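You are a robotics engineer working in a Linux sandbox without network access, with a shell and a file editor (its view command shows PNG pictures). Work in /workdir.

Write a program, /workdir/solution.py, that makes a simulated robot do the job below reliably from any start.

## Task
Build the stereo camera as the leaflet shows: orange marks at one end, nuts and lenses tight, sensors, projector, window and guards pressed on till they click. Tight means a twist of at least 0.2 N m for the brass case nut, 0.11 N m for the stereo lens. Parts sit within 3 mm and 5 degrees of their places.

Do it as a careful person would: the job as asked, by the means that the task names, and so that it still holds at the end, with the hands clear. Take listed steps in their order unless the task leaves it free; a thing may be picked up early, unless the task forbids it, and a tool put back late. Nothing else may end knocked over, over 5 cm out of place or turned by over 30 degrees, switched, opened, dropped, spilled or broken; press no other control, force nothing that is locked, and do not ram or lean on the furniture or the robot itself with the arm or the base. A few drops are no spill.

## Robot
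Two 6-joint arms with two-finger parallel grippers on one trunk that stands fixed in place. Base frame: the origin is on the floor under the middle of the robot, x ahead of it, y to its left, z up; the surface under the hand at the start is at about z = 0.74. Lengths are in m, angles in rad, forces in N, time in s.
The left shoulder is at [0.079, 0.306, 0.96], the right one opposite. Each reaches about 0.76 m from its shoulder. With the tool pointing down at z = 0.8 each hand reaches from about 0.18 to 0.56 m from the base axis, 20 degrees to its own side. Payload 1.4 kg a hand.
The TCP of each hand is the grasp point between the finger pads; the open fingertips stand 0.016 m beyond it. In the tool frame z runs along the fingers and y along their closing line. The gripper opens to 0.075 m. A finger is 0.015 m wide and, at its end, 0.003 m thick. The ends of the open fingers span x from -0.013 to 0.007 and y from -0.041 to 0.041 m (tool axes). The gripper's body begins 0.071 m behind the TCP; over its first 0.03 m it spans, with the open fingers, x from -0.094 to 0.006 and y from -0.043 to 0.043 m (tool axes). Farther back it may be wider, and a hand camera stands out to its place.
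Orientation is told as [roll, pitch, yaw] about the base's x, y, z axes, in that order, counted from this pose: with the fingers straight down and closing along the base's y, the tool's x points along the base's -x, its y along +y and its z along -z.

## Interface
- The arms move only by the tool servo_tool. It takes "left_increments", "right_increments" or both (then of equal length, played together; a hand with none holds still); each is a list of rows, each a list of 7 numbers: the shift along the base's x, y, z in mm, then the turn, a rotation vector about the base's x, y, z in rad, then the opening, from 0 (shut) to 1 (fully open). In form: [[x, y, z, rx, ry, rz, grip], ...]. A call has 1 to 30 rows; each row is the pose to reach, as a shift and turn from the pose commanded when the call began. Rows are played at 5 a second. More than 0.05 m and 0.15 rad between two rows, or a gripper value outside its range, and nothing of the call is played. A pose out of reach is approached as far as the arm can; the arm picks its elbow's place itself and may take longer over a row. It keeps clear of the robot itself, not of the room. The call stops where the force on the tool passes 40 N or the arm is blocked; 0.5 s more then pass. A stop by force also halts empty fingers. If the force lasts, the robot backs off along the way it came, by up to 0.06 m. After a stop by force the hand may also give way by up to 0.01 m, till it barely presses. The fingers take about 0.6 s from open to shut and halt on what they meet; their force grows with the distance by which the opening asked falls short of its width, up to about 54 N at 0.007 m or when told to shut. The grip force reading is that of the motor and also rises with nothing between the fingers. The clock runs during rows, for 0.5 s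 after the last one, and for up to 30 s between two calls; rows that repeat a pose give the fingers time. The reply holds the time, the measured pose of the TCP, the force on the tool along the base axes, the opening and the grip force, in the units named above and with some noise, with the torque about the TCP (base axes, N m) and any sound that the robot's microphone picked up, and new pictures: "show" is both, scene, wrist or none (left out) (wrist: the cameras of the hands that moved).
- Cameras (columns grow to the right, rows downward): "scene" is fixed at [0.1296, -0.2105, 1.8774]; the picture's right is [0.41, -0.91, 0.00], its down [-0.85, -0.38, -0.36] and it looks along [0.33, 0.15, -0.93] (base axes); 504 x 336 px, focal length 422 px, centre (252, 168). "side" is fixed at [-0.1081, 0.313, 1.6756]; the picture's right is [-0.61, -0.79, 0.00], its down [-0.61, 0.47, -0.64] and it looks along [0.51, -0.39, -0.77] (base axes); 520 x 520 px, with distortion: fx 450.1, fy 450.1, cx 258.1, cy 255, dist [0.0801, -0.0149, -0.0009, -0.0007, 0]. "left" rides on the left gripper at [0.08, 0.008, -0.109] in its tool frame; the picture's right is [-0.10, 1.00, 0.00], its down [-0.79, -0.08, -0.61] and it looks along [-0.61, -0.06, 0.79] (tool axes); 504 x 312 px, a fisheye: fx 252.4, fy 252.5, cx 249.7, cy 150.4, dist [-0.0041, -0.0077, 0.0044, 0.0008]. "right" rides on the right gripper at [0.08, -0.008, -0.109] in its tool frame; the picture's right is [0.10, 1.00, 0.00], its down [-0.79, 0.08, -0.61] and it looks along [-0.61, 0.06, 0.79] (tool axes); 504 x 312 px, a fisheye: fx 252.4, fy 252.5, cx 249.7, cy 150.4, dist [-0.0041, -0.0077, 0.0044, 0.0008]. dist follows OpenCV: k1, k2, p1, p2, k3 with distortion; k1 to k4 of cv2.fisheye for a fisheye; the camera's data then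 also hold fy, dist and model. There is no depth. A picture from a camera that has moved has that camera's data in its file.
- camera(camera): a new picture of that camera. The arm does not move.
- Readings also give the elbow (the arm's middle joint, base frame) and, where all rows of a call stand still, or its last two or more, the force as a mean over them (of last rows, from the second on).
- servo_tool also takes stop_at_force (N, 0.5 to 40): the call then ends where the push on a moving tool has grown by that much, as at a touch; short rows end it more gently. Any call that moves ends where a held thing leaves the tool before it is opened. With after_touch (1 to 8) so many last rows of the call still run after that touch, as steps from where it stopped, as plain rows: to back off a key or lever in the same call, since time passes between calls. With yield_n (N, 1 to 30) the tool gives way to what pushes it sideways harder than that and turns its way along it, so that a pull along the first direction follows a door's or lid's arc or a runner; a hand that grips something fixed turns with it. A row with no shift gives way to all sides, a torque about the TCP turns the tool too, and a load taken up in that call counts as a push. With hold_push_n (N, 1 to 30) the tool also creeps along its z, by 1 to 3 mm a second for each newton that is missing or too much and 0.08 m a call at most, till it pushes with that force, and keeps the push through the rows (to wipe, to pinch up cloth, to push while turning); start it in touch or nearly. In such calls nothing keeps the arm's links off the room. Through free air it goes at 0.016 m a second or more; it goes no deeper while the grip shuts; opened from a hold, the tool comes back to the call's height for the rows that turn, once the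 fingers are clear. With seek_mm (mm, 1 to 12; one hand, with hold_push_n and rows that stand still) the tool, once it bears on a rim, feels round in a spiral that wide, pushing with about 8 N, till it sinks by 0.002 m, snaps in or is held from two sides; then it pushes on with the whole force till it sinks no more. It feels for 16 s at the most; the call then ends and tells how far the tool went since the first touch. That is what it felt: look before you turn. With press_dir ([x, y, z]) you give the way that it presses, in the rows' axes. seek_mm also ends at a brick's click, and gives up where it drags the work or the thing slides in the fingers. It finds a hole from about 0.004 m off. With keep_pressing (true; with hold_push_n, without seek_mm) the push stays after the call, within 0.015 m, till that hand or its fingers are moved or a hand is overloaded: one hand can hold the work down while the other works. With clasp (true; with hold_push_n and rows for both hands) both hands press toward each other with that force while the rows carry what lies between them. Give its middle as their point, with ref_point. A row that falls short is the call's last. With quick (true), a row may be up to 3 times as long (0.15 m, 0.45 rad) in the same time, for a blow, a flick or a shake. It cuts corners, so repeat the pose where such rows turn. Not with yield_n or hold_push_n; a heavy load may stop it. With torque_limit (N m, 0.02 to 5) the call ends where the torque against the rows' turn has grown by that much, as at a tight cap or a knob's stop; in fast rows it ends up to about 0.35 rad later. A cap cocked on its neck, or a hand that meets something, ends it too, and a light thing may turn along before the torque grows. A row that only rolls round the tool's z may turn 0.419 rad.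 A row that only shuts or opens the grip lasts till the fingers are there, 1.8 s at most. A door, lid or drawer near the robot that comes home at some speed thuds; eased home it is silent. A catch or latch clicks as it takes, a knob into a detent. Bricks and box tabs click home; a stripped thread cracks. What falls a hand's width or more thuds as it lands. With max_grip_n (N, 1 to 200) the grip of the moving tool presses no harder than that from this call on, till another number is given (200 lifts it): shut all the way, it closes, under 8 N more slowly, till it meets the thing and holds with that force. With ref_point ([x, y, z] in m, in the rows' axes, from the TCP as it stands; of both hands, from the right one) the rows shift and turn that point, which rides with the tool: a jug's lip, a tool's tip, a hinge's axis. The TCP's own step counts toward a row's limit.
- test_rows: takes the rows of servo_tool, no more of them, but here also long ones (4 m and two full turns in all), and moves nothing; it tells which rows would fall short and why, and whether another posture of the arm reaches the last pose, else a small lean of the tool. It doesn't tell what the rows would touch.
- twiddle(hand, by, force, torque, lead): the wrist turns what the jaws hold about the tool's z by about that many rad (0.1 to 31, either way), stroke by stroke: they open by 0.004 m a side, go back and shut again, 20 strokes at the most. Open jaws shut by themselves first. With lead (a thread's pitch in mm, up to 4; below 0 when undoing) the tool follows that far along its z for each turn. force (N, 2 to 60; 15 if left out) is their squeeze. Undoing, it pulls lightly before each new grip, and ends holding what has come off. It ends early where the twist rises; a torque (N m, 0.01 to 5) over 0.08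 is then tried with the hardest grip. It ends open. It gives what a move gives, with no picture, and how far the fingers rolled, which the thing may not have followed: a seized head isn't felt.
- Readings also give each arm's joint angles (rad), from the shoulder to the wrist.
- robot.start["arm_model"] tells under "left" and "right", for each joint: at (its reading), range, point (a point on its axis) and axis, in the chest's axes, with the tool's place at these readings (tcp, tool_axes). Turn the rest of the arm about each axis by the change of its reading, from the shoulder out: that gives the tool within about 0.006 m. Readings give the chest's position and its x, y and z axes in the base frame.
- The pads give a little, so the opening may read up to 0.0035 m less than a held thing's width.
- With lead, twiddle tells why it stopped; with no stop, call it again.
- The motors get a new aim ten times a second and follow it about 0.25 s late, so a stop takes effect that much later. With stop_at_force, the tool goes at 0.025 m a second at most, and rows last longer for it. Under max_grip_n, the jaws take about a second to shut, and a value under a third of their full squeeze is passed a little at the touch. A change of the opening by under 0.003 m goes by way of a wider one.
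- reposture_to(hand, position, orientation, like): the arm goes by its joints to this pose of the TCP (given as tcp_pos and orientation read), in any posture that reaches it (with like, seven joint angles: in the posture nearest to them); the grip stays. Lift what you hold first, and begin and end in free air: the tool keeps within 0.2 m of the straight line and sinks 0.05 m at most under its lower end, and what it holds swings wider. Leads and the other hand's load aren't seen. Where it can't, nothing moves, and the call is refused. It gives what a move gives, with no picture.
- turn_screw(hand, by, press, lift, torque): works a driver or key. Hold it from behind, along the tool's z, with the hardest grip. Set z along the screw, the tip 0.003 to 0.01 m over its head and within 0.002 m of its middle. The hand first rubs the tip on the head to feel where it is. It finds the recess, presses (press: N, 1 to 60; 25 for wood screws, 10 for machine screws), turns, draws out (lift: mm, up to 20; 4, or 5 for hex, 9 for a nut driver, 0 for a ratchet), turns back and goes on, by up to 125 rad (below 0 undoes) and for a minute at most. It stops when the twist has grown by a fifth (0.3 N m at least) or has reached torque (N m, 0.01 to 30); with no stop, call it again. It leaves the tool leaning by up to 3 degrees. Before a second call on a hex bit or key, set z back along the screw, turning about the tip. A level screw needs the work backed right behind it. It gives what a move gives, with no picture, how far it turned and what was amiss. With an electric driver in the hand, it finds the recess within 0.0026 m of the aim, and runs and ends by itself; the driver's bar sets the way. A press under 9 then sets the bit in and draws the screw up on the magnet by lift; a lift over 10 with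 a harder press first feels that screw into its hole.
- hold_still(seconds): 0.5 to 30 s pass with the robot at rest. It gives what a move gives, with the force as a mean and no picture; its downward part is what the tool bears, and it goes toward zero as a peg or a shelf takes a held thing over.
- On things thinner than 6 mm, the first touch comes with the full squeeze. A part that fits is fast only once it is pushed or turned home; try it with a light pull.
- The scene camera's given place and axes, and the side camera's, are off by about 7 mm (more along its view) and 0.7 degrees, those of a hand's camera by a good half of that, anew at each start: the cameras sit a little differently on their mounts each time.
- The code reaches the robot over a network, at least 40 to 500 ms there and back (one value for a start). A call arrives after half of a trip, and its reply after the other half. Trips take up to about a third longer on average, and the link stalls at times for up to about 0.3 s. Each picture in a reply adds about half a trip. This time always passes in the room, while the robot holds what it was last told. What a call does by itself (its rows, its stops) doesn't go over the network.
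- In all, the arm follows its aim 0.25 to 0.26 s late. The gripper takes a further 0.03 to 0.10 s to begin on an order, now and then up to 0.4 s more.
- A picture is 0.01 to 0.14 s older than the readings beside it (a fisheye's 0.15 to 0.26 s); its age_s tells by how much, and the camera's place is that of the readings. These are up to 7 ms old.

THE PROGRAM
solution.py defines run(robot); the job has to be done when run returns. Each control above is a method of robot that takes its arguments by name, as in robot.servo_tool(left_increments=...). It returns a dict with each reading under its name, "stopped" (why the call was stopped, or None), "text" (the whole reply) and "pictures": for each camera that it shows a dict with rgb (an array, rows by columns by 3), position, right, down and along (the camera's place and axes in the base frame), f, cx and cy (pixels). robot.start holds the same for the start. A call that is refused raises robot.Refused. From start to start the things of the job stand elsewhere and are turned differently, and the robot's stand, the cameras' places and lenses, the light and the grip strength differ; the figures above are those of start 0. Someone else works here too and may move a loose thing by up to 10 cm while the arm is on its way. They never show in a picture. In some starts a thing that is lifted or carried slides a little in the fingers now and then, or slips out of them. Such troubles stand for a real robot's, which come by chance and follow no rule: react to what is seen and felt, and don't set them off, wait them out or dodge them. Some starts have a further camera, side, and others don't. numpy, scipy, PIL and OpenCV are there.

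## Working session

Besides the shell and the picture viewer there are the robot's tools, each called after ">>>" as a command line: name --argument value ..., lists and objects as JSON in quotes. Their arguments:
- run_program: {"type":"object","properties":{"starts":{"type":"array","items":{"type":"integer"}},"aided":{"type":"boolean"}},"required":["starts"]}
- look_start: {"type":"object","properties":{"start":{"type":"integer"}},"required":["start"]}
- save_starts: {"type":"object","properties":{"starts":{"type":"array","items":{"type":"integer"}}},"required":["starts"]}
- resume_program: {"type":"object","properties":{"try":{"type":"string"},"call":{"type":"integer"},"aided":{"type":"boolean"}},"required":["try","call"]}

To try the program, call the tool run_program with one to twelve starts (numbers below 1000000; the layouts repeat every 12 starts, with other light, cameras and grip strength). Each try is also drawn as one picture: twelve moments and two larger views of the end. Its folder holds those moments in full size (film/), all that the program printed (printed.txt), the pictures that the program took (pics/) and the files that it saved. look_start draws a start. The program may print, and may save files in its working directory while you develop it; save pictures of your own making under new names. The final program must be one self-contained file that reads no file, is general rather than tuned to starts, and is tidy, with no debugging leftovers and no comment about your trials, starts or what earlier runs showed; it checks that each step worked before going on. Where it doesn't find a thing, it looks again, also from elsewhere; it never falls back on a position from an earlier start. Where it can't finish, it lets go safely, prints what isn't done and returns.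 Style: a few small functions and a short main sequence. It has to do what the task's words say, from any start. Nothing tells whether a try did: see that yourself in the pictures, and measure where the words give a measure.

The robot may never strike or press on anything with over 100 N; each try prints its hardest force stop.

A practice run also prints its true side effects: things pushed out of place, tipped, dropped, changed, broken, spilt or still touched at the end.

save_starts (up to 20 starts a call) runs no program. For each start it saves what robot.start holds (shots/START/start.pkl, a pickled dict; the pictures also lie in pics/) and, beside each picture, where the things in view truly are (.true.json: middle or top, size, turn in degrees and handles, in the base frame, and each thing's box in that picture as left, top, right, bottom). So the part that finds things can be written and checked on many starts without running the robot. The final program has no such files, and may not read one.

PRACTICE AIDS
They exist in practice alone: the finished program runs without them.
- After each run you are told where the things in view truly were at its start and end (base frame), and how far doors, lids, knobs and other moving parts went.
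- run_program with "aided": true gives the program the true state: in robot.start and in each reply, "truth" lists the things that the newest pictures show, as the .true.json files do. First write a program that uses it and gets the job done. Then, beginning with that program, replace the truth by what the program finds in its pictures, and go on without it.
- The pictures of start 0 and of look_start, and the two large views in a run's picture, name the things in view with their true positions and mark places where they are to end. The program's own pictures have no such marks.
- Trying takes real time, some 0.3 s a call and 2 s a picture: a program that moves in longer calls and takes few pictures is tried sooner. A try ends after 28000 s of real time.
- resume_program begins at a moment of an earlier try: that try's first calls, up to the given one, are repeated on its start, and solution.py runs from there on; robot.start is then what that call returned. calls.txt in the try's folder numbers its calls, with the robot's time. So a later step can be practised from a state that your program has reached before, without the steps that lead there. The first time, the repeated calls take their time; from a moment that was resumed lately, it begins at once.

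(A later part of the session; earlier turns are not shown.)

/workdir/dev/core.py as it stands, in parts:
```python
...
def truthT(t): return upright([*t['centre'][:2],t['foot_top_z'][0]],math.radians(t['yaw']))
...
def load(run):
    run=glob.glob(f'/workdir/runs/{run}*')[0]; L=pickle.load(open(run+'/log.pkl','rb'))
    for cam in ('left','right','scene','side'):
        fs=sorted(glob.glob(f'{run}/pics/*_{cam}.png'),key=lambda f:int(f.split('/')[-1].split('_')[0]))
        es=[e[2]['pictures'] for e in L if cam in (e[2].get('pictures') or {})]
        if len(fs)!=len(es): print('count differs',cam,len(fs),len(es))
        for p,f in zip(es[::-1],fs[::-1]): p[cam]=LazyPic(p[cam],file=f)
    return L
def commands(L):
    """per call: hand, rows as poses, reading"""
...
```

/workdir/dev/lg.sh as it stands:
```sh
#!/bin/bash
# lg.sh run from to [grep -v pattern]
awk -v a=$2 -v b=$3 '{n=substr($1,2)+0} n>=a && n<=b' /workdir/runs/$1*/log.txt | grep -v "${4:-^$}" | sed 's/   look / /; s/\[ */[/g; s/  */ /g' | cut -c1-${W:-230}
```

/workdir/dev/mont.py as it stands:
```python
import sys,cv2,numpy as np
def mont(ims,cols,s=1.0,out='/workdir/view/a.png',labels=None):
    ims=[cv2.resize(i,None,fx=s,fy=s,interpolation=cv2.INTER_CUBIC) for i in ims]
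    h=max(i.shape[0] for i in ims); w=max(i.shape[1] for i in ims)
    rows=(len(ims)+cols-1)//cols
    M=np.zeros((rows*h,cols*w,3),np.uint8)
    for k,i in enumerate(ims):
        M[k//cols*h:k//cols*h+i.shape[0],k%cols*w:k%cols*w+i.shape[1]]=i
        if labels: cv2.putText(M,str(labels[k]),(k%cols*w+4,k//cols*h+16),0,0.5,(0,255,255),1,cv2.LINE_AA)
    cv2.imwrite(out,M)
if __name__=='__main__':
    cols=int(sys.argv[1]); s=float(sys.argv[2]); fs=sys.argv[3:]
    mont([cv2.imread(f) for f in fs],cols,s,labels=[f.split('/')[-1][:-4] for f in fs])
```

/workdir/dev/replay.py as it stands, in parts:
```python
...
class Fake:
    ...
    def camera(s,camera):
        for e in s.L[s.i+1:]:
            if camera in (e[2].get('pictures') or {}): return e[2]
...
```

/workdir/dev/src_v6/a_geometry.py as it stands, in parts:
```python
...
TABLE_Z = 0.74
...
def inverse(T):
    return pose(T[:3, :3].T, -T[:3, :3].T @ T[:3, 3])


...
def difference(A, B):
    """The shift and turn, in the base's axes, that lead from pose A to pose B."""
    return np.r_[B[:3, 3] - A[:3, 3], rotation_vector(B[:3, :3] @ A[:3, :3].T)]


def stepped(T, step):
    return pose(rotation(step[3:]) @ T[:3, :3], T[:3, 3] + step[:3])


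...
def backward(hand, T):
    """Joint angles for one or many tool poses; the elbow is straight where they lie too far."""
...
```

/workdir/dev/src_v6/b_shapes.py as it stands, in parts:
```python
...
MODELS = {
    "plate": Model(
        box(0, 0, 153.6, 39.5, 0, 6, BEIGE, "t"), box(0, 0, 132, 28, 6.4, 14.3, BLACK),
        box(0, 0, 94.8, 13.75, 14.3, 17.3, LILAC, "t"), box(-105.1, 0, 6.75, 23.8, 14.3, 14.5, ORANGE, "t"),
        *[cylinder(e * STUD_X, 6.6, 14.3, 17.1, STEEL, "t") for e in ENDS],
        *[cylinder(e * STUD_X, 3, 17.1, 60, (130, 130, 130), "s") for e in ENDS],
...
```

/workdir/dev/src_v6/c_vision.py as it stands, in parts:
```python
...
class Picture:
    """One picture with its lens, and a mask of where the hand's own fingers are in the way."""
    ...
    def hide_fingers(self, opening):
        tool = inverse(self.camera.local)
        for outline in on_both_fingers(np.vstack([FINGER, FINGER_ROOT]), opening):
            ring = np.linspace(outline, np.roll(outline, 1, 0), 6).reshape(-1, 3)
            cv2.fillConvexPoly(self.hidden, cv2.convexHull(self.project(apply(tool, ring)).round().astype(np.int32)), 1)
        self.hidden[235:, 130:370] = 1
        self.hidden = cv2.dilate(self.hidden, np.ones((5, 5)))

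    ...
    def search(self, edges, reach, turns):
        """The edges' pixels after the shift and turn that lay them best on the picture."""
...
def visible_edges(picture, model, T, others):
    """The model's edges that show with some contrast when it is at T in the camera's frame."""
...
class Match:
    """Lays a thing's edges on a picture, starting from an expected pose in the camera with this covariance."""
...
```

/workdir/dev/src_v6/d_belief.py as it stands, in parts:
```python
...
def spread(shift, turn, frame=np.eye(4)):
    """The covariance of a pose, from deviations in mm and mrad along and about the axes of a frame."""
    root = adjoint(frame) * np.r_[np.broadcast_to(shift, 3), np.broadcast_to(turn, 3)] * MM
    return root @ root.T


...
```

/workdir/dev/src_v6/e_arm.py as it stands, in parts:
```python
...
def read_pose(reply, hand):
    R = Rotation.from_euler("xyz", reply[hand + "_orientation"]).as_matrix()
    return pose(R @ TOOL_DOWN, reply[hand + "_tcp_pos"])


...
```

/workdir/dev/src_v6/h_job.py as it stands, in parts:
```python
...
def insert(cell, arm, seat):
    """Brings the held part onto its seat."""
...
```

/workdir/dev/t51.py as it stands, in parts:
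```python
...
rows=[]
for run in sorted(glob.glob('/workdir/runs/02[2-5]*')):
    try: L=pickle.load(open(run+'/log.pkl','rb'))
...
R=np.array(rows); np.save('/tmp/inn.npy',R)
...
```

```bash
cd /workdir; sed -i 's#02\[2-5\]\*#0[12][1678]*#; s/if seen\[h\]<=3 or .91. in run and h==.right.: continue/pass/' dev/t51.py; cat >> dev/t51.py <<'E'
print(R[(R[:,3]<.62)][:,[0,1,2,3,4,5,6,7,8]])
E
python dev/t51.py | tail -70; python - <<'E'
import sys; sys.path.insert(0,'/workdir/dev')
from core import *
L=load('025_start91'); C=commands(L)
for i in (8,9,10):
    print(i,L[i][2]['text'][:600]); print(np.array([backward('right',T) for T in C[i][1]]))
E
```

```text
0 0.45 2 fail 0.5 innov mm [9.7 9.7 9.7 9.7] lag [40. 50. 52.]
0.45 0.55 10 fail 0.1 innov mm [ 1.9 12.1 14.7 15. ] lag [10. 32. 35.]
0.55 0.65 63 fail 0.032 innov mm [ 1.4  6.3 15.2 16.2] lag [13. 43. 55.]
0.65 0.75 61 fail 0.098 innov mm [ 1.   3.1 12.8 13. ] lag [11. 26. 95.]
0.75 0.85 140 fail 0.036 innov mm [ 0.7  2.   9.4 20.1] lag [11. 28. 52.]
0.85 1 449 fail 0.06 innov mm [ 0.6  1.3  5.4 18.6] lag [ 8. 23. 41.]
1 1.2 627 fail 0.073 innov mm [ 0.7  1.2  2.8 12.8] lag [12. 27. 41.]
1.2 1.5 985 fail 0.025 innov mm [ 0.6  1.3  5.7 28. ] lag [ 9. 26. 49.]
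1.5 3 1666 fail 0.028 innov mm [ 0.6  1.2  3.5 40.7] lag [ 8. 24. 40.]

0 0.45 10 fail 0.5 innov mm [ 9.7 22.8 27.5 28. ] lag [ 29. 178. 269.]
0.45 0.55 33 fail 0.121 innov mm [ 1.3  7.1 14.8 16.2] lag [ 9. 36. 50.]
0.55 0.65 91 fail 0.044 innov mm [ 1.1  3.4 11.5 13.6] lag [12. 39. 67.]
0.65 0.75 96 fail 0.052 innov mm [ 0.8  3.4 14.3 20.1] lag [10. 24. 41.]
0.75 0.85 194 fail 0.026 innov mm [0.6 1.7 6.8 9.9] lag [ 7. 24. 49.]
0.85 1 544 fail 0.061 innov mm [ 0.6  1.5  6.4 18.6] lag [ 8. 21. 40.]
1 1.2 631 fail 0.073 innov mm [ 0.7  1.3  2.8 12.8] lag [11. 27. 41.]
1.2 1.5 971 fail 0.013 innov mm [ 0.6  1.2  3.6 24.9] lag [ 9. 26. 48.]
1.5 3 1433 fail 0.031 innov mm [ 0.6  1.1  2.  40.7] lag [ 8. 26. 42.]

[[ 48.     8.     1.57   1.57   0.71 419.    40.72   4.27   3.35 592.     0.37]
 [ 48.     9.     2.02   1.57   0.96 411.    17.57   2.69   3.7  429.     0.11]
 [ 48.    10.     1.74   1.74   0.98 658.    16.52   1.84   3.65 671.     0.44]
 [ 48.    12.     0.56   0.54   0.81 480.     7.79   1.45   4.07 590.     0.96]
 [ 48.    14.     1.51   1.16   0.9  515.     8.69   0.6    4.   575.     0.4 ]
 [ 48.    17.     0.38   0.33   0.99 351.     9.65   1.18  27.4  355.     1.09]
 [ 49.     8.     0.47   0.41   0.98 619.    15.03   4.2   31.25 632.     1.03]
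 [ 50.     4.     0.54   0.54   0.77 473.    10.07   1.64   6.21 615.     1.  ]
 [ 50.     8.     1.74   1.73   0.83 515.    20.6    3.78   0.24 624.     0.25]
 [ 55.     8.     0.58   0.54   0.81 490.    16.24   7.68  11.74 608.     0.98]
 [ 55.    10.     0.61   0.59   0.96 693.    10.27   1.49   1.73 720.     1.09]
 [ 61.     4.     0.91   0.9    0.75 414.    18.61   1.8   10.61 555.     0.79]
 [ 61.     5.     1.8    0.9    0.71 457.    10.69   1.22  11.04 640.     0.33]
 [ 61.    12.     0.89   0.89   0.97 499.    11.03   1.61   2.34 515.     0.77]
 [ 61.    14.     1.28   1.1    0.96 562.     9.81   0.87   5.34 588.     0.52]
 [ 61.    17.     1.04   1.03   0.99 625.    12.77   0.35   9.97 631.     0.65]
 [ 63.     8.     1.25   1.25   0.81 512.    24.85   3.99   5.7  630.     0.58]
 [ 64.     8.     0.73   0.74   0.99 634.     7.29   4.57   1.65 643.     0.89]
 [ 65.     4.     0.96   0.92   0.95 633.     7.68   0.5    5.77 669.     0.77]
 [ 65.     8.     0.62   0.62   0.97 624.    13.6    3.25   2.7  640.     0.94]
 [ 67.     9.     1.32   0.44   0.96 434.    27.97   2.44   0.64 452.     0.64]
 [ 70.     8.     1.29   1.28   0.99 595.     7.43   3.05   5.93 600.     0.56]
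 [ 73.     8.     0.76   0.7    0.97 623.    20.05   5.04  30.97 640.     0.88]
 [ 75.     8.     1.28   1.27   0.97 625.    21.72   4.14   9.32 647.     0.56]
 [ 76.     8.     0.76   0.78   0.98 632.     8.24   4.34   6.6  647.     0.87]
 [ 77.     4.     0.97   0.92   0.96 644.     7.89   0.64   5.4  674.     0.76]
 [ 77.     8.     0.69   0.71   0.98 633.    12.99   3.36   1.14 648.     0.9 ]
 [ 79.     8.     0.68   0.67   0.98 631.    12.61   6.28   5.19 646.     0.93]
 [ 82.     4.     0.8    0.8    0.94 634.     9.87   0.73   4.09 676.     0.86]
 [ 82.     8.     1.31   1.29   0.97 614.     8.49   2.91  13.08 633.     0.55]]
[[ 48.     4.     0.66 ...  17.03   1.8    7.47]
 [ 48.     6.     0.62 ...   7.74   1.01   2.71]
 [ 48.    12.     0.56 ...   7.79   1.45   4.07]
 ...
 [ 83.   127.     0.6  ...   0.13   0.13  10.25]
 [ 83.   530.     0.61 ...   1.07   0.3   12.06]
 [ 83.   531.     0.61 ...   0.36   0.07   9.22]]
8 clock: 29.2
left_tcp_pos: [0.2664, 0.4213, 0.9169]
left_orientation: [-0.009, -0.129, 0.481]
left_wrist_force: [0.5, -0.3, -0.3]
left_mean force: [0.63, 0.34, -0.24]
left_wrist_torque: [0.0, -0.03, 0.03]
left_gripper_width: 0.075
left_grasp_force: 0.0
left_joint angles: [-0.532, -0.047, 0.0, 2.11, 0.949, 1.555, -0.051]
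left_elbow: [0.0656, 0.3052, 1.2211]
right_tcp_pos: [0.5163, -0.0292, 0.9422]
right_orientation: [0.016, -0.384, 0.189]
right_wrist_force: [-10.9, -6.5, -2.8]
right_mean force: [-8.03, -5.17, -2.2]
right_wrist_torque: [0.03, -0.06, -0.05]
right_gripper_width: 0.075
right_grasp_f
[[-0.54 -0.05  2.1   0.99  1.57 -0.04]
 [-0.49 -0.05  2.1   0.99  1.57 -0.01]
 [-0.39 -0.05  2.1   0.97  1.58  0.05]
 [-0.26 -0.03  2.08  0.96  1.59  0.13]
 [-0.13  0.    2.04  0.95  1.6   0.2 ]
 [-0.01  0.05  1.99  0.94  1.62  0.26]
 [ 0.09  0.11  1.92  0.93  1.63  0.31]
 [ 0.18  0.18  1.84  0.93  1.64  0.35]
 [ 0.26  0.26  1.74  0.93  1.66  0.37]
 [ 0.32  0.34  1.62  0.94  1.67  0.38]
 [ 0.38  0.44  1.49  0.96  1.68  0.38]
 [ 0.43  0.54  1.33  1.    1.68  0.38]
 [ 0.48  0.66  1.15  1.05  1.69  0.37]
 [ 0.51  0.8   0.91  1.13  1.69  0.35]
 [ 0.54  0.93  0.66  1.22  1.69  0.34]
 [ 0.55  1.05  0.45  1.32  1.69  0.33]
 [ 0.55  1.05  0.45  1.32  1.69  0.33]
 [ 0.55  1.05  0.45  1.32  1.69  0.33]
 [ 0.55  1.05  0.45  1.32  1.69  0.33]]
9 clock: 35.4
left_tcp_pos: [0.2663, 0.4213, 0.9169]
left_orientation: [-0.009, -0.129, 0.481]
left_wrist_force: [1.1, 0.7, -0.2]
left_mean force: [0.93, 0.01, -0.44]
left_wrist_torque: [0.01, -0.02, -0.02]
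left_gripper_width: 0.075
left_grasp_force: 0.0
left_joint angles: [-0.532, -0.047, 0.0, 2.11, 0.949, 1.555, -0.051]
left_elbow: [0.0656, 0.3052, 1.2211]
right_tcp_pos: [0.4528, -0.069, 0.8812]
right_orientation: [0.002, -0.279, 0.595]
right_wrist_force: [10.1, 6.2, 0.6]
right_mean force: [10.14, 6.27, 1.15]
right_wrist_torque: [-0.07, 0.06, 0.0]
right_gripper_width: 0.075
right_grasp_force: 
[[ 0.55  1.05  0.45  1.32  1.69  0.33]
 [ 0.55  0.94  0.61  1.2   1.71  0.33]
 [ 0.55  0.85  0.8   1.09  1.7   0.29]
 [ 0.54  0.77  0.98  1.01  1.65  0.2 ]
 [ 0.54  0.72  1.11  0.95  1.61  0.11]
 [ 0.53  0.67  1.23  0.91  1.58  0.02]
 [ 0.53  0.65  1.3   0.88  1.56 -0.04]
 [ 0.53  0.64  1.33  0.87  1.55 -0.07]
 [ 0.53  0.64  1.33  0.87  1.55 -0.07]
 [ 0.53  0.64  1.33  0.87  1.55 -0.07]
 [ 0.53  0.64  1.33  0.87  1.55 -0.07]]
10 clock: 39.1
left_tcp_pos: [0.2663, 0.4213, 0.9169]
left_orientation: [-0.009, -0.129, 0.481]
left_wrist_force: [0.9, 0.8, -0.1]
left_mean force: [0.73, 0.37, -0.11]
left_wrist_torque: [0.02, -0.01, 0.0]
left_gripper_width: 0.075
left_grasp_force: 0.0
left_joint angles: [-0.532, -0.047, 0.0, 2.11, 0.949, 1.555, -0.051]
left_elbow: [0.0656, 0.3052, 1.2211]
right_tcp_pos: [0.518, -0.0133, 0.8297]
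right_orientation: [0.012, -0.308, 0.192]
right_wrist_force: [-8.7, -6.2, -1.1]
right_mean force: [-10.24, -6.83, -1.16]
right_wrist_torque: [0.02, -0.06, 0.07]
right_gripper_width: 0.075
right_grasp_for
[[ 0.53  0.64  1.33  0.87  1.55 -0.07]
 [ 0.52  0.7   1.29  0.88  1.52 -0.03]
 [ 0.52  0.75  1.23  0.88  1.54  0.02]
 [ 0.53  0.82  1.14  0.9   1.57  0.11]
 [ 0.54  0.91  1.02  0.92  1.6   0.19]
 [ 0.55  1.01  0.88  0.96  1.64  0.27]
 [ 0.56  1.09  0.76  1.01  1.66  0.33]
 [ 0.56  1.14  0.67  1.05  1.67  0.35]
 [ 0.56  1.14  0.67  1.05  1.67  0.35]
 [ 0.56  1.14  0.67  1.05  1.67  0.35]
 [ 0.56  1.14  0.67  1.05  1.67  0.35]]
```

```bash
cd /workdir; cat > solution.py <<'E'
import pickle
def run(robot):
    out=[]
    for k in range(14):
        o=robot.camera(camera='right'); out.append(o)
        print(k,o.get('clock'),o.get('right_joint angles'),o.get('right_wrist_force'))
        if k>6:
            o=robot.hold_still(seconds=1.0); print('  ',o.get('clock'),o.get('right_joint angles'),o.get('right_wrist_force'),o.get('right_mean force'))
    pickle.dump(out,open('out.pkl','wb'))
E
sed -n 1,14p runs/025_start91/calls.txt | cut -c1-150
```

```text
1 2.5 s servo_tool
2 5.5 s servo_tool
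3 9.1 s servo_tool
4 13.9 s servo_tool
5 17.3 s servo_tool
6 20.6 s servo_tool
7 25.1 s servo_tool
8 29.2 s servo_tool
9 35.4 s servo_tool
10 39.1 s servo_tool
11 45.5 s servo_tool
12 49.1 s servo_tool
13 56.8 s servo_tool
14 62.9 s servo_tool
```

>>> resume_program --try "025_start91" --call 8

```text
start 91: the program ran to its end; ended at 41 s after 21 calls; force stops 0; side effects: none; picture: runs/026_start91/film.png
truly, at the start (base frame, m): main circuit board middle [0.691, 0.04, 0.749], turned -104.0 degrees; white spacer middle [0.385, 0.367, 0.75], turned -57.0 degrees; white spacer middle [0.425, 0.143, 0.75], turned 144.0 degrees; camera shell middle [0.712, -0.324, 0.759], turned -82.0 degrees; image sensor middle [0.544, 0.205, 0.748], turned -127.0 degrees; image sensor middle [0.554, 0.34, 0.748], turned -131.0 degrees; pattern projector middle [0.504, 0.286, 0.75], turned 74.0 degrees; projector window middle [0.379, -0.06, 0.748], turned -11.0 degrees; brass case nut middle [0.413, 0.308, 0.747], turned -98.0 degrees; stereo lens middle [0.491, -0.204, 0.76], turned -171.0 degrees; lens guard middle [0.593, -0.261, 0.764], turned 129.0 degrees; brass case nut middle [0.535, 0.482, 0.747], turned 10.0 degrees; stereo lens middle [0.418, -0.227, 0.76], turned -24.0 degrees; lens guard middle [0.473, -0.321, 0.764], turned -97.0 degrees; camera back plate middle [0.575, 0.03, 0.773], turned -90.0 degrees
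truly, at the end (base frame, m): main circuit board middle [0.691, 0.04, 0.749], turned -104.0 degrees; white spacer middle [0.385, 0.367, 0.75], turned -57.0 degrees; white spacer middle [0.425, 0.143, 0.75], turned 144.0 degrees; camera shell middle [0.712, -0.324, 0.759], turned -82.0 degrees; image sensor middle [0.544, 0.205, 0.748], turned -127.0 degrees; image sensor middle [0.554, 0.34, 0.748], turned -131.0 degrees; pattern projector middle [0.504, 0.286, 0.75], turned 74.0 degrees; projector window middle [0.379, -0.06, 0.748], turned -11.0 degrees; brass case nut middle [0.413, 0.308, 0.747], turned -98.0 degrees; stereo lens middle [0.491, -0.204, 0.76], turned -171.0 degrees; lens guard middle [0.593, -0.261, 0.764], turned 129.0 degrees; brass case nut middle [0.535, 0.482, 0.747], turned 10.0 degrees; stereo lens middle [0.418, -0.227, 0.76], turned -24.0 degrees; lens guard middle [0.473, -0.321, 0.764], turned -97.0 degrees; camera back plate middle [0.575, 0.03, 0.773], turned -90.0 degrees; leaflet middle [0.888, 0.029, 0.873], turned -86.0 degrees
0 None None None
1 None None None
2 None None None
3 None None None
4 None None None
5 None None None
6 None None None
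7 None None None
   31.5 [0.545, 1.038, 0.0, 0.445, 1.283, 1.686, 0.332] [-15.2, -10.1, -6.5] [-11.42, -7.34, -4.05]
8 None None None
   33.1 [0.545, 1.038, 0.0, 0.445, 1.283, 1.686, 0.332] [-15.9, -8.3, -6.9] [-15.19, -9.38, -6.18]
9 None None None
   34.8 [0.545, 1.04, 0.0, 0.445, 1.283, 1.686, 0.332] [-14.7, -9.1, -6.8] [-14.9, -9.32, -5.93]
10 None None None
   36.4 [0.545, 1.04, 0.0, 0.445, 1.285, 1.686, 0.332] [-15.6, -9.0, -5.7] [-14.98, -9.45, -6.15]
11 None None None
   38.0 [0.545, 1.04, 0.0, 0.445, 1.285, 1.686, 0.332] [-14.5, -9.4, -5.9] [-15.12, -9.36, -6.08]
12 None None None
   39.7 [0.545, 1.04, 0.0, 0.445, 1.285, 1.686, 0.332] [-14.5, -9.6, -6.6] [-14.79, -9.44, -5.96]
13 None None None
   41.3 [0.545, 1.04, 0.0, 0.445, 1.285, 1.686, 0.332] [-13.9, -9.7, -6.3] [-14.83, -9.27, -5.97]
```

```bash
cd /workdir; ls runs/026_start91 runs/026_start91/pics; python - <<'E'
import sys; sys.path.insert(0,'/workdir/dev')
from core import *
O=pickle.load(open('runs/026_start91/out.pkl','rb'))
L=load('025_start91')
P=[t for t in L[3][2]['truth'] if t['name'].endswith('plate')][0]; PT=truthT(P); PT[2,3]=TABLE_Z
class Cam: pass
cam=Cam(); cam.local=L[8][3]['matches'][0]['mount']; rd=read_pose(L[8][2],'right')
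for o in O:
    d=o['pictures']['right']; pic=Picture(d,cam); pic.hide_fingers(.075)
    best=None
    for a in np.linspace(-.6,1.2,10):
        T=inverse(stepped(rd,np.array([-19.1,-24.2,-39.1,-6.4,10.1,2.3])/[1e3,1e3,1e3,57.3,57.3,57.3]*a+np.array([0,0,0,-1,4,2.2])/57.3*(1-a))@cam.local)@PT
        m=Match(pic,lambda at: visible_edges(pic,MODELS['plate'],at,[]),T,spread(10,40))
        if best is None or m.score>best.score: best=m
    m=best; tool=PT@inverse(m.T)@inverse(cam.local)
    print(round(m.score,2),(difference(rd,tool)*[1e3,1e3,1e3,57.3,57.3,57.3]).round(1),d.get('age_s'),o['text'][:80])
E
```

```text
runs/026_start91:
calls.txt
film
film.png
out.pkl
pics
printed.txt
solution.py

runs/026_start91/pics:
012_right.json
012_right.png
014_right.json
014_right.png
015_right.json
015_right.png
016_right.json
016_right.png
017_right.json
017_right.png
018_right.json
018_right.png
019_right.json
019_right.png
020_right.json
020_right.png
021_right.json
021_right.png
023_right.json
023_right.png
025_right.json
025_right.png
028_right.json
028_right.png
030_right.json
030_right.png
032_right.json
032_right.png
034_right.json
034_right.png
0.98 [-20.4 -24.9 -41.8  -6.7  10.6   2.3] 0.211 taken
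0.95 [-22.1 -26.2 -45.4  -7.   11.2   2.3] 0.201 taken
0.96 [-23.1 -26.5 -47.4  -7.3  11.6   2.3] 0.204 taken
0.96 [-22.4 -26.  -49.3  -7.4  11.8   2.2] 0.227 taken
0.96 [-22.  -26.1 -52.3  -7.2  11.6   2.3] 0.207 taken
0.96 [-21.4 -25.6 -53.4  -7.2  11.6   2.3] 0.221 taken
0.96 [-20.5 -25.1 -53.2  -7.1  11.3   2.3] 0.211 taken
0.95 [-19.7 -24.7 -51.7  -6.9  11.    2.3] 0.214 taken
0.96 [ -3.9 -15.7 -18.7  -3.    3.9   2.3] 0.222 taken
0.96 [ -3.9 -15.7 -19.   -3.    3.9   2.3] 0.23 taken
0.96 [ -4.  -15.6 -19.1  -3.    3.9   2.3] 0.228 taken
0.97 [ -4.  -15.6 -19.2  -3.    3.9   2.3] 0.226 taken
0.97 [ -4.1 -15.4 -19.2  -3.1   4.    2.3] 0.201 taken
0.97 [ -3.9 -15.5 -19.4  -3.1   4.1   2.3] 0.222 taken
```

```bash
cd /workdir; for s in 87 92 93; do a=$(grep -n "PICK projector" runs/025_start$s/log.txt | head -1 | sed 's/.*#\([0-9]*\) .*/\1/'); b=$(grep "SEATED True projector" runs/025_start$s/log.txt | head -1 | sed 's/#\([0-9]*\) .*/\1/'); echo == $s $a $b; done; W=150 dev/lg.sh 025_start87 0 400 | grep -i "projector\|entry" | head -70
```

```text
== 87 108 222
== 92 135 280
== 93 109 291
#13 54s admit projector B[-307.7 -117.8 0.0 y88.9 t0.0]T[-308 -117 0 y-143 t0] [0.348, 0.29] q0.86 s1.00
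#48 162s try_entry l(0.464 0.015 0.823 y1 t15) lag[0.6 -3.1 2. ] F[0.8 -0.5 -0.1] Mz-0.04 w15.1 board B[-2.2 -0.2 62.5 y0.3 t0.4]T[-2 0 62 y0 t0] pla9
#51 166s try_entry l(0.463 0.012 0.813 y1 t14) lag[-3.5 0.7 -2.4] F[-3.1 1.8 0.5] Mz-0.02 w15.1 board B[0.1 -1.4 51.9 y0.1 t0.7]T[0 -1 51 y0 t1] pla93
#51 166s entry True [0. 0.] 3
#69 201s try_entry l(0.463 0.045 0.792 y1 t15) lag[-1.1 -0.4 -3.4] F[-1.3 1.1 1.2] Mz-0.02 w27.1 sensor B[-61.6 0.8 31.7 y0.0 t0.6]T[-62 2 31 y-90 t1]
#72 205s try_entry l(0.460 0.045 0.784 y1 t15) lag[-5.3 3.6 -9.7] F[-0.7 0.7 2.6] Mz-0.04 w27.1 sensor B[-61.2 -2.1 23.9 y0.0 t0.2]T[-61 -1 23 y-90 t0
#73 206s try_entry l(0.460 0.045 0.784 y3 t15) lag[-4.2 1.8 -7.3] F[-2.7 1.7 2.5] Mz-0.02 w27.1 sensor B[-61.6 -1.7 23.7 y2.5 t0.2]T[-62 0 23 y-88 t0]
#74 208s try_entry l(0.460 0.045 0.781 y-2 t15) lag[-3.9 2.4 -4.3] F[-4.3 3.7 3.3] Mz0.00 w27.1 sensor B[-61.9 -1.4 20.6 y-2.4 t0.6]T[-62 0 20 y-92 t1
#74 208s entry True [0. 0.] 3
#92 254s try_entry l(0.471 -0.072 0.792 y-89 t29) lag[-1.3 -0.5 -3.3] F[0.3 -0.4 0.5] Mz0.05 w27.1 sensor B[62.8 1.4 32.1 y0.5 t0.1]T[63 2 31 y91 t0] 
#100 263s try_entry l(0.469 -0.073 0.785 y-89 t29) lag[-7. 6.7 -14.9] F[-0.1 0.2 2.8] Mz0.00 w27.1 sensor B[63.6 -0.4 25.1 y-0.1 t0.2]T[64 0 24 y90 t0
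#101 265s try_entry l(0.469 -0.073 0.785 y-87 t30) lag[-5.5 6.7 -13.4] F[4.3 -2.6 2.1] Mz-0.03 w27.1 sensor B[63.6 -0.1 25.1 y2.3 t0.5]T[63 0 24 y92 t
#102 266s try_entry l(0.469 -0.071 0.784 y-92 t29) lag[-5.4 4.1 -11.2] F[-3.6 1.4 0.5] Mz0.06 w27.1 sensor B[61.7 -0.8 23.8 y-3.1 t0.5]T[62 0 23 y87 t
#103 268s try_entry l(0.469 -0.071 0.779 y-90 t29) lag[-4.8 5. -7.5] F[2.6 -2.8 0.5] Mz-0.06 w27.1 sensor B[61.5 -0.3 19.5 y-0.4 t0.3]T[61 0 19 y90 t0
#103 268s entry True [0. 0.] 3
#108 276s PICK projector B[-307.3 -117.5 0.2 y109.3 t0.0]T[-308 -116 0 y-143 t0] left merit 0.86 grip x0
#109 281s scan_long l(0.345 0.287 0.822 y-1 t22) lag[0.1 1.5 1.7] F[1.2 0.5 -1.3] Mz-0.02 w44.2 projector B[-307.3 -117.4 0.2 y109.4 t0.0]T[-308 -116 
#110 284s straddle l(0.345 0.288 0.790 y-0 t23) lag[-0.3 1. -1.5] F[0.5 -1.3 0.9] Mz-0.03 w44.2 projector B[-307.3 -117.4 0.2 y109.4 t0.0]T[-308 -116 
#113 288s straddle l(0.345 0.290 0.766 y0 t22) lag[-0.2 0.9 -1.7] F[0.6 -0.4 1.4] Mz-0.02 w44.2 projector B[-307.3 -117.4 0.2 y109.4 t0.0]T[-308 -116 
#115 291s pick_up l(0.343 0.290 0.802 y1 t22) lag[1.5 0.1 3.4] F[0.5 0. -0.4] Mz0.03 w27.0 projector B[-307.8 -120.6 34.1 y69.8 t0.5]T[-308 -118 32 y-
#115 291s picked l(0.343 0.290 0.802 y1 t22) lag[1.5 0.1 3.4] F[0.5 0. -0.4] Mz0.03 w27.0 projector B[-307.8 -120.6 34.1 y69.8 t0.5]T[-308 -118 32 y-1
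#116 297s hover_over l(0.470 -0.013 0.846 y-68 t22) lag[-0.8 -0.9 0. ] F[-2.8 3.2 -0.2] Mz0.05 w27.0 projector B[-1.9 1.8 77.4 y1.1 t0.3]T[0 3 75 y146
#118 300s try_entry l(0.468 -0.017 0.798 y-115 t22) lag[0.7 0.4 -1.4] F[-2.9 1.1 -0.4] Mz0.04 w27.0 projector B[1.5 -1.5 29.5 y-45.8 t0.3]T[3 -2 27 y9
#120 304s try_entry l(0.470 -0.016 0.795 y-115 t22) lag[-5.5 5.7 -13.8] F[2. -0.4 3.2] Mz-0.01 w27.0 projector B[1.1 0.9 26.5 y-45.7 t0.1]T[2 1 24 y99
#121 306s try_entry l(0.470 -0.016 0.795 y-108 t22) lag[-6.1 4.3 -12.4] F[3.2 -2.4 3.4] Mz-0.01 w27.0 projector B[0.7 1.3 26.4 y-38.4 t0.7]T[2 1 24 y1
#122 308s try_entry l(0.471 -0.015 0.795 y-100 t23) lag[-6.5 5.4 -11.8] F[3.2 -2.4 3.6] Mz-0.05 w27.0 projector B[-0.0 1.8 26.3 y-30.4 t0.8]T[1 2 24 y
#123 310s try_entry l(0.471 -0.014 0.795 y-92 t23) lag[-9.3 3.9 -11.9] F[2.8 -1.6 2.9] Mz-0.01 w27.0 projector B[-1.1 2.2 26.6 y-22.8 t0.7]T[0 3 24 y1
#124 311s try_entry l(0.470 -0.013 0.795 y-84 t22) lag[-10.8 2.3 -12.4] F[4.4 -0.6 3.6] Mz-0.05 w27.0 projector B[-1.9 1.8 26.7 y-15.1 t1.1]T[0 2 24 y
#125 313s try_entry l(0.469 -0.013 0.796 y-77 t22) lag[-12. 1.3 -12.9] F[4.6 -0.7 4. ] Mz-0.05 w27.0 projector B[-1.9 0.7 26.7 y-7.3 t0.8]T[0 2 24 y13
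#126 315s try_entry l(0.468 -0.014 0.796 y-69 t22) lag[-11.2 0.4 -12.8] F[4.6 -1.2 3.7] Mz-0.06 w27.0 projector B[-1.7 -0.6 26.8 y0.3 t1.0]T[0 1 24 y1
#127 317s try_entry l(0.466 -0.015 0.795 y-61 t22) lag[-9.8 0.2 -12.7] F[-0.7 1.5 2.6] Mz-0.05 w27.0 projector B[-0.6 -1.8 26.6 y7.9 t0.7]T[1 0 24 y15
#128 319s try_entry l(0.466 -0.016 0.795 y-54 t22) lag[-9.6 0.9 -12.8] F[1.6 0.1 3.1] Mz-0.04 w27.0 projector B[0.4 -1.8 26.5 y15.3 t0.8]T[2 0 24 y160
#129 320s try_entry l(0.466 -0.017 0.795 y-46 t22) lag[-8.7 1.7 -12.8] F[1.6 -0.6 3.3] Mz-0.02 w27.0 projector B[1.0 -2.0 26.5 y22.9 t0.5]T[2 0 24 y16
#130 322s try_entry l(0.466 -0.018 0.795 y-39 t22) lag[-8.1 2.6 -12.6] F[0.4 1.3 2.3] Mz-0.04 w27.0 projector B[1.7 -1.9 26.6 y30.5 t0.2]T[3 0 25 y175
#131 324s try_entry l(0.467 -0.018 0.795 y-31 t22) lag[-7.7 3.9 -12.7] F[-2.4 3. 2.3] Mz-0.06 w27.0 projector B[2.4 -1.3 26.5 y37.8 t0.2]T[3 1 25 y-17
#132 326s try_entry l(0.467 -0.018 0.795 y-24 t23) lag[-8. 5.6 -12.7] F[-0.8 1.4 2.4] Mz-0.08 w27.0 projector B[2.6 -0.4 26.7 y45.6 t0.6]T[3 2 24 y-16
#132 326s entry False [0. 0.] 3
#134 329s try_entry l(0.467 -0.017 0.795 y-23 t22) lag[1. 0.1 1.1] F[1.7 -1.2 0.4] Mz0.01 w27.0 projector B[1.0 -1.1 26.7 y45.9 t0.0]T[1 2 24 y-169 t0
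#138 334s try_entry l(0.467 -0.016 0.795 y-23 t23) lag[-9.3 8.8 -19.2] F[1.2 -2.4 4.3] Mz0.01 w27.0 projector B[0.8 -0.8 26.5 y45.9 t0.4]T[1 2 24 y-16
#139 336s try_entry l(0.467 -0.017 0.795 y-31 t23) lag[-6.7 7.5 -15.7] F[1.6 -1.5 3.3] Mz0.03 w27.0 projector B[1.2 -1.5 26.5 y38.6 t0.4]T[2 1 24 y-17
#140 338s try_entry l(0.467 -0.016 0.795 y-39 t22) lag[-5.8 8. -15.7] F[-0.4 -0.8 3.9] Mz0.03 w27.0 projector B[0.5 -1.8 26.6 y30.7 t0.5]T[1 0 24 y176
#141 340s try_entry l(0.467 -0.015 0.796 y-46 t22) lag[-4.7 7.6 -16. ] F[-1.3 -0.5 3.5] Mz0.06 w27.0 projector B[-0.5 -1.9 26.8 y23.2 t0.4]T[1 0 24 y1
#142 342s try_entry l(0.467 -0.014 0.796 y-53 t22) lag[-3.9 6.7 -15.7] F[-1.3 0.1 3.6] Mz0.04 w27.0 projector B[-1.4 -1.5 26.7 y15.7 t0.6]T[0 0 24 y16
#143 344s try_entry l(0.468 -0.014 0.795 y-61 t22) lag[-4.1 6. -15.7] F[-3. 1.9 3.9] Mz0.02 w27.0 projector B[-1.6 -0.5 26.7 y8.2 t0.5]T[0 1 24 y153 t
#144 346s try_entry l(0.469 -0.014 0.796 y-69 t22) lag[-4.5 4.8 -15.9] F[4.5 -4. 2.1] Mz0.09 w27.0 projector B[-1.7 0.1 26.8 y0.6 t0.7]T[0 2 24 y146 t
#145 348s try_entry l(0.470 -0.015 0.795 y-76 t22) lag[-4.5 4.6 -15.2] F[-3.5 2.2 1.7] Mz0.07 w27.0 projector B[-0.5 1.0 26.6 y-7.0 t0.4]T[1 2 24 y138
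#146 350s try_entry l(0.471 -0.016 0.795 y-84 t22) lag[-5.4 6.1 -15.5] F[1.8 -1.3 3.6] Mz0.04 w27.0 projector B[0.7 1.7 26.5 y-14.7 t0.3]T[2 2 24 y130
#147 351s try_entry l(0.471 -0.017 0.795 y-92 t22) lag[-6.5 6.2 -15. ] F[-2.8 2.8 1.5] Mz0.05 w27.0 projector B[1.9 1.7 26.6 y-22.4 t0.4]T[3 2 24 y123
#148 353s try_entry l(0.470 -0.018 0.795 y-100 t22) lag[-6.4 7.3 -14.8] F[-3.2 0.8 2.8] Mz0.06 w27.0 projector B[2.8 0.6 26.6 y-30.5 t0.5]T[4 1 24 y11
#149 355s try_entry l(0.469 -0.018 0.795 y-107 t23) lag[-5. 9.2 -14.7] F[-3.4 1.4 3.3] Mz0.03 w27.0 projector B[3.1 -0.8 26.3 y-38.2 t0.6]T[4 -1 24 y1
#150 357s try_entry l(0.468 -0.017 0.796 y-115 t23) lag[-2.7 10. -14.7] F[-3. 1.4 1.4] Mz0.06 w27.0 projector B[2.4 -1.5 26.9 y-46.1 t1.1]T[4 -2 24 y9
#150 357s entry False [0. 0.] 4
#152 360s try_entry l(0.468 -0.016 0.799 y-115 t22) lag[2. 0.3 -2.3] F[-2.1 0.9 -0.4] Mz-0.02 w27.0 projector B[0.7 -2.3 30.5 y-45.9 t0.4]T[2 -2 29 y9
#155 364s try_entry l(0.469 -0.015 0.795 y-115 t22) lag[-7.7 9.7 -24.8] F[1.4 -0.2 5.5] Mz-0.01 w27.0 projector B[-0.2 -0.6 26.3 y-45.7 t0.2]T[1 -1 24
#156 366s try_entry l(0.470 -0.015 0.795 y-107 t22) lag[-7.5 8.2 -20.2] F[-1.4 1.2 6.1] Mz-0.01 w27.0 projector B[-0.1 0.2 26.0 y-38.3 t0.3]T[1 0 24 y
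#157 368s try_entry l(0.470 -0.014 0.795 y-100 t23) lag[-8.6 8.3 -20.9] F[2.5 -1.6 5.3] Mz-0.06 w27.0 projector B[-0.5 0.4 26.2 y-30.5 t0.4]T[1 1 24 y
#158 370s try_entry l(0.470 -0.014 0.795 y-92 t22) lag[-10.2 7.8 -21.2] F[2.1 -1.4 4.8] Mz-0.06 w27.0 projector B[-1.1 0.7 26.6 y-22.9 t0.3]T[0 1 24 y
#159 372s try_entry l(0.470 -0.014 0.795 y-84 t22) lag[-11.6 7.5 -22. ] F[3.1 -0.9 5.4] Mz-0.04 w27.0 projector B[-1.2 0.4 26.6 y-15.1 t0.3]T[0 1 24 y
#160 374s try_entry l(0.469 -0.014 0.795 y-77 t22) lag[-12.3 6.8 -22. ] F[1.2 -1.8 5.4] Mz-0.03 w27.0 projector B[-1.0 -0.0 26.6 y-7.6 t0.1]T[1 1 24 y
#161 376s try_entry l(0.468 -0.014 0.795 y-69 t22) lag[-12.6 6.7 -22. ] F[-0.9 0.9 5. ] Mz-0.07 w27.0 projector B[-0.8 -0.4 26.6 y0.1 t0.3]T[1 1 24 y1
#162 378s try_entry l(0.469 -0.015 0.795 y-61 t22) lag[-13.1 7.1 -22.5] F[2.7 -0.5 5.6] Mz-0.03 w27.0 projector B[-0.2 -0.0 26.6 y7.7 t0.2]T[1 2 24 y1
#163 379s try_entry l(0.469 -0.016 0.795 y-54 t22) lag[-14.2 7.4 -22.6] F[2.8 -1.7 5.3] Mz-0.08 w27.0 projector B[0.3 0.5 26.5 y15.5 t0.3]T[2 2 24 y16
#164 381s try_entry l(0.469 -0.016 0.795 y-46 t22) lag[-15.3 7.9 -22.7] F[1.3 0. 4.7] Mz-0.04 w27.0 projector B[0.6 1.0 26.5 y23.0 t0.6]T[2 3 24 y168 
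#165 383s try_entry l(0.469 -0.016 0.795 y-39 t23) lag[-15.9 7.9 -22.8] F[3.1 -1.1 5.8] Mz-0.08 w27.0 projector B[0.5 0.9 26.5 y30.4 t0.6]T[1 3 24 y17
#166 385s try_entry l(0.469 -0.015 0.795 y-31 t23) lag[-16.3 7.3 -22.5] F[1.6 1.1 4.5] Mz-0.05 w27.0 projector B[-0.1 0.4 26.4 y38.5 t0.4]T[1 3 24 y-1
#167 387s try_entry l(0.467 -0.015 0.795 y-23 t23) lag[-15.5 6.5 -22.8] F[0.6 -0.1 5.2] Mz-0.03 w27.0 projector B[-0.5 -0.8 26.5 y46.0 t0.6]T[0 2 24 y
#167 387s entry False [0. 0.] 6
#169 390s try_entry l(0.469 -0.017 0.800 y-23 t23) lag[-0.1 -0.5 -3. ] F[0.2 0.5 0.7] Mz-0.01 w27.0 projector B[1.8 0.4 31.3 y46.1 t0.4]T[2 3 29 y-169
#171 393s try_entry l(0.467 -0.017 0.795 y-23 t22) lag[-10.6 7.2 -19.1] F[-1.9 3.2 4.3] Mz-0.02 w27.0 projector B[1.6 -1.0 26.4 y45.8 t0.3]T[2 1 24 y-
#172 395s try_entry l(0.467 -0.017 0.795 y-31 t22) lag[-7.8 5.7 -16. ] F[-1.4 0.7 3.5] Mz0.05 w27.0 projector B[1.6 -1.9 26.4 y38.4 t0.4]T[2 0 24 y-17
```

```bash
cd /workdir; cat > dev/t52.py <<'E'
import re,glob,numpy as np
np.set_printoptions(precision=1,suppress=True,linewidth=200)
for f in sorted(glob.glob('/workdir/runs/02[15]*/log.txt')):
    sweep=[]; out=[]
    for l in open(f):
        m=re.search(r'try_entry .* F\[(.*?)\].* projector B\[(.*?) y(.*?) t(.*?)\]T\[(\S+) (\S+) (\S+) y(\S+) t(\S+)\]',l)
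        if m: sweep.append([*map(float,m[2].split()),float(m[5]),float(m[6]),float(m[7]),(float(m[8])+45)%90-45,float(m[1].split()[2])])
        elif ' entry ' in l and sweep:
            s=np.array(sweep[1:]); sweep=[]
            if 'True' in l: k=len(s)-1; out.append(f"OK y{s[max(k-1,0),6]:.0f}>{s[k,6]:.0f} T({s[max(k-1,0),3]:.0f},{s[max(k-1,0),4]:.0f}) B({s[max(k-1,0),0]:.1f},{s[max(k-1,0),1]:.1f})")
            else: k=np.abs(s[:,6]).argmin(); out.append(f"y{s[k,6]:.0f} T({s[k,3]:.0f},{s[k,4]:.0f}) B({s[k,0]:.1f},{s[k,1]:.1f}) F{s[k,7]:.0f} |")
    print(f.split('/')[3][-2:],*out)
E
python dev/t52.py
```

```text
72 y2 T(0,-2) B(0.0,-1.7) F2 | y2 T(-3,-2) B(-3.0,-2.0) F4 | y2 T(0,-2) B(-0.3,-0.9) F6 | y3 T(0,0) B(-0.3,0.3) F5 | y2 T(-1,-3) B(-1.3,-2.6) F6 | y2 T(1,2) B(0.5,2.7) F5 | y2 T(1,-7) B(0.2,-6.7) F6 | y2 T(2,-3) B(1.4,-2.0) F2 | OK y3>-4 T(0,-2) B(-1.3,-1.2)
73 OK y-3>4 T(-1,-1) B(-0.3,-0.5)
74 OK y-8>0 T(2,-1) B(2.4,-0.4)
75 y-2 T(1,-3) B(0.9,-3.6) F2 | y-2 T(2,-3) B(1.9,-2.9) F6 | OK y-3>1 T(-2,-2) B(-2.4,-2.3)
76 y0 T(0,3) B(-0.6,2.7) F3 | OK y1>-2 T(-2,2) B(-2.4,1.5)
77 y0 T(-2,2) B(-2.3,2.0) F2 | OK y7>-1 T(1,-1) B(1.0,-1.1)
78 OK y-7>1 T(-2,1) B(-1.1,1.5)
79 OK y-4>-1 T(-1,0) B(-0.9,-0.2)
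80 OK y-5>2 T(1,0) B(1.0,-1.0)
81 y3 T(-4,-4) B(-1.8,-3.4) F3 | y4 T(-3,-3) B(-0.8,-2.3) F4 | y-4 T(-3,1) B(-1.4,1.7) F7 | OK y4>-2 T(-2,-1) B(0.0,-0.5)
82 OK y-9>-1 T(-1,0) B(-0.4,-0.4)
83 y1 T(1,-6) B(1.1,-4.0) F2 | OK y1>1 T(-1,0) B(0.1,0.3)
84 y-2 T(-2,-1) B(-1.9,-1.9) F3 | OK y6>-1 T(0,0) B(0.4,-0.4)
85 OK y-5>1 T(1,0) B(1.6,0.4)
86 OK y1>1 T(-1,0) B(-0.8,-0.2)
87 y3 T(3,1) B(2.4,-1.3) F2 | y4 T(2,1) B(1.2,-1.5) F3 | y3 T(1,3) B(-0.1,0.4) F4 | y3 T(2,0) B(1.6,-1.9) F4 | y2 T(-1,0) B(-1.3,-2.1) F2 | OK y3>2 T(0,0) B(-0.5,-1.3)
88 y3 T(-2,2) B(-2.1,1.7) F2 | y3 T(-3,0) B(-2.7,-0.5) F4 | OK y-5>1 T(-3,0) B(-2.6,0.1)
89 y-1 T(-3,2) B(-3.1,1.5) F2 | y-1 T(-1,-1) B(-1.3,-1.1) F3 | y-1 T(0,3) B(-0.7,2.9) F4 | OK y6>-1 T(1,-2) B(0.4,-2.1)
90 OK y-6>0 T(0,0) B(0.2,-0.5)
91 OK y-9>-2 T(-1,0) B(-1.6,-0.2)
92 y-2 T(0,2) B(-1.1,1.2) F3 | y-3 T(2,-2) B(1.6,-2.7) F3 | y-2 T(-1,2) B(-1.3,1.1) F4 | y-2 T(3,1) B(2.7,-0.6) F4 | y-2 T(-1,1) B(-1.5,1.0) F2 | y-2 T(0,0) B(-0.8,-1.3) F3 | OK y-2>5 T(0,0) B(-0.8,-1.4)
93 y1 T(1,-1) B(0.3,-2.4) F-0 | y1 T(3,0) B(3.1,-1.5) F3 | y1 T(-3,0) B(-3.7,-1.0) F5 | y1 T(5,1) B(4.2,-0.7) F3 | y1 T(-3,-1) B(-3.2,-2.7) F3 | y0 T(4,2) B(3.2,0.8) F3 | y0 T(1,-1) B(0.3,-2.8) F2 | OK y-4>3 T(0,0) B(0.3,-0.6)
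94 y3 T(-2,2) B(-1.9,1.3) F2 | y4 T(-2,3) B(-1.9,2.3) F2 | OK y-4>1 T(-2,2) B(-2.1,1.1)
95 y-1 T(0,-1) B(0.3,-1.3) F1 | OK y7>0 T(0,-1) B(0.2,-1.6)
```

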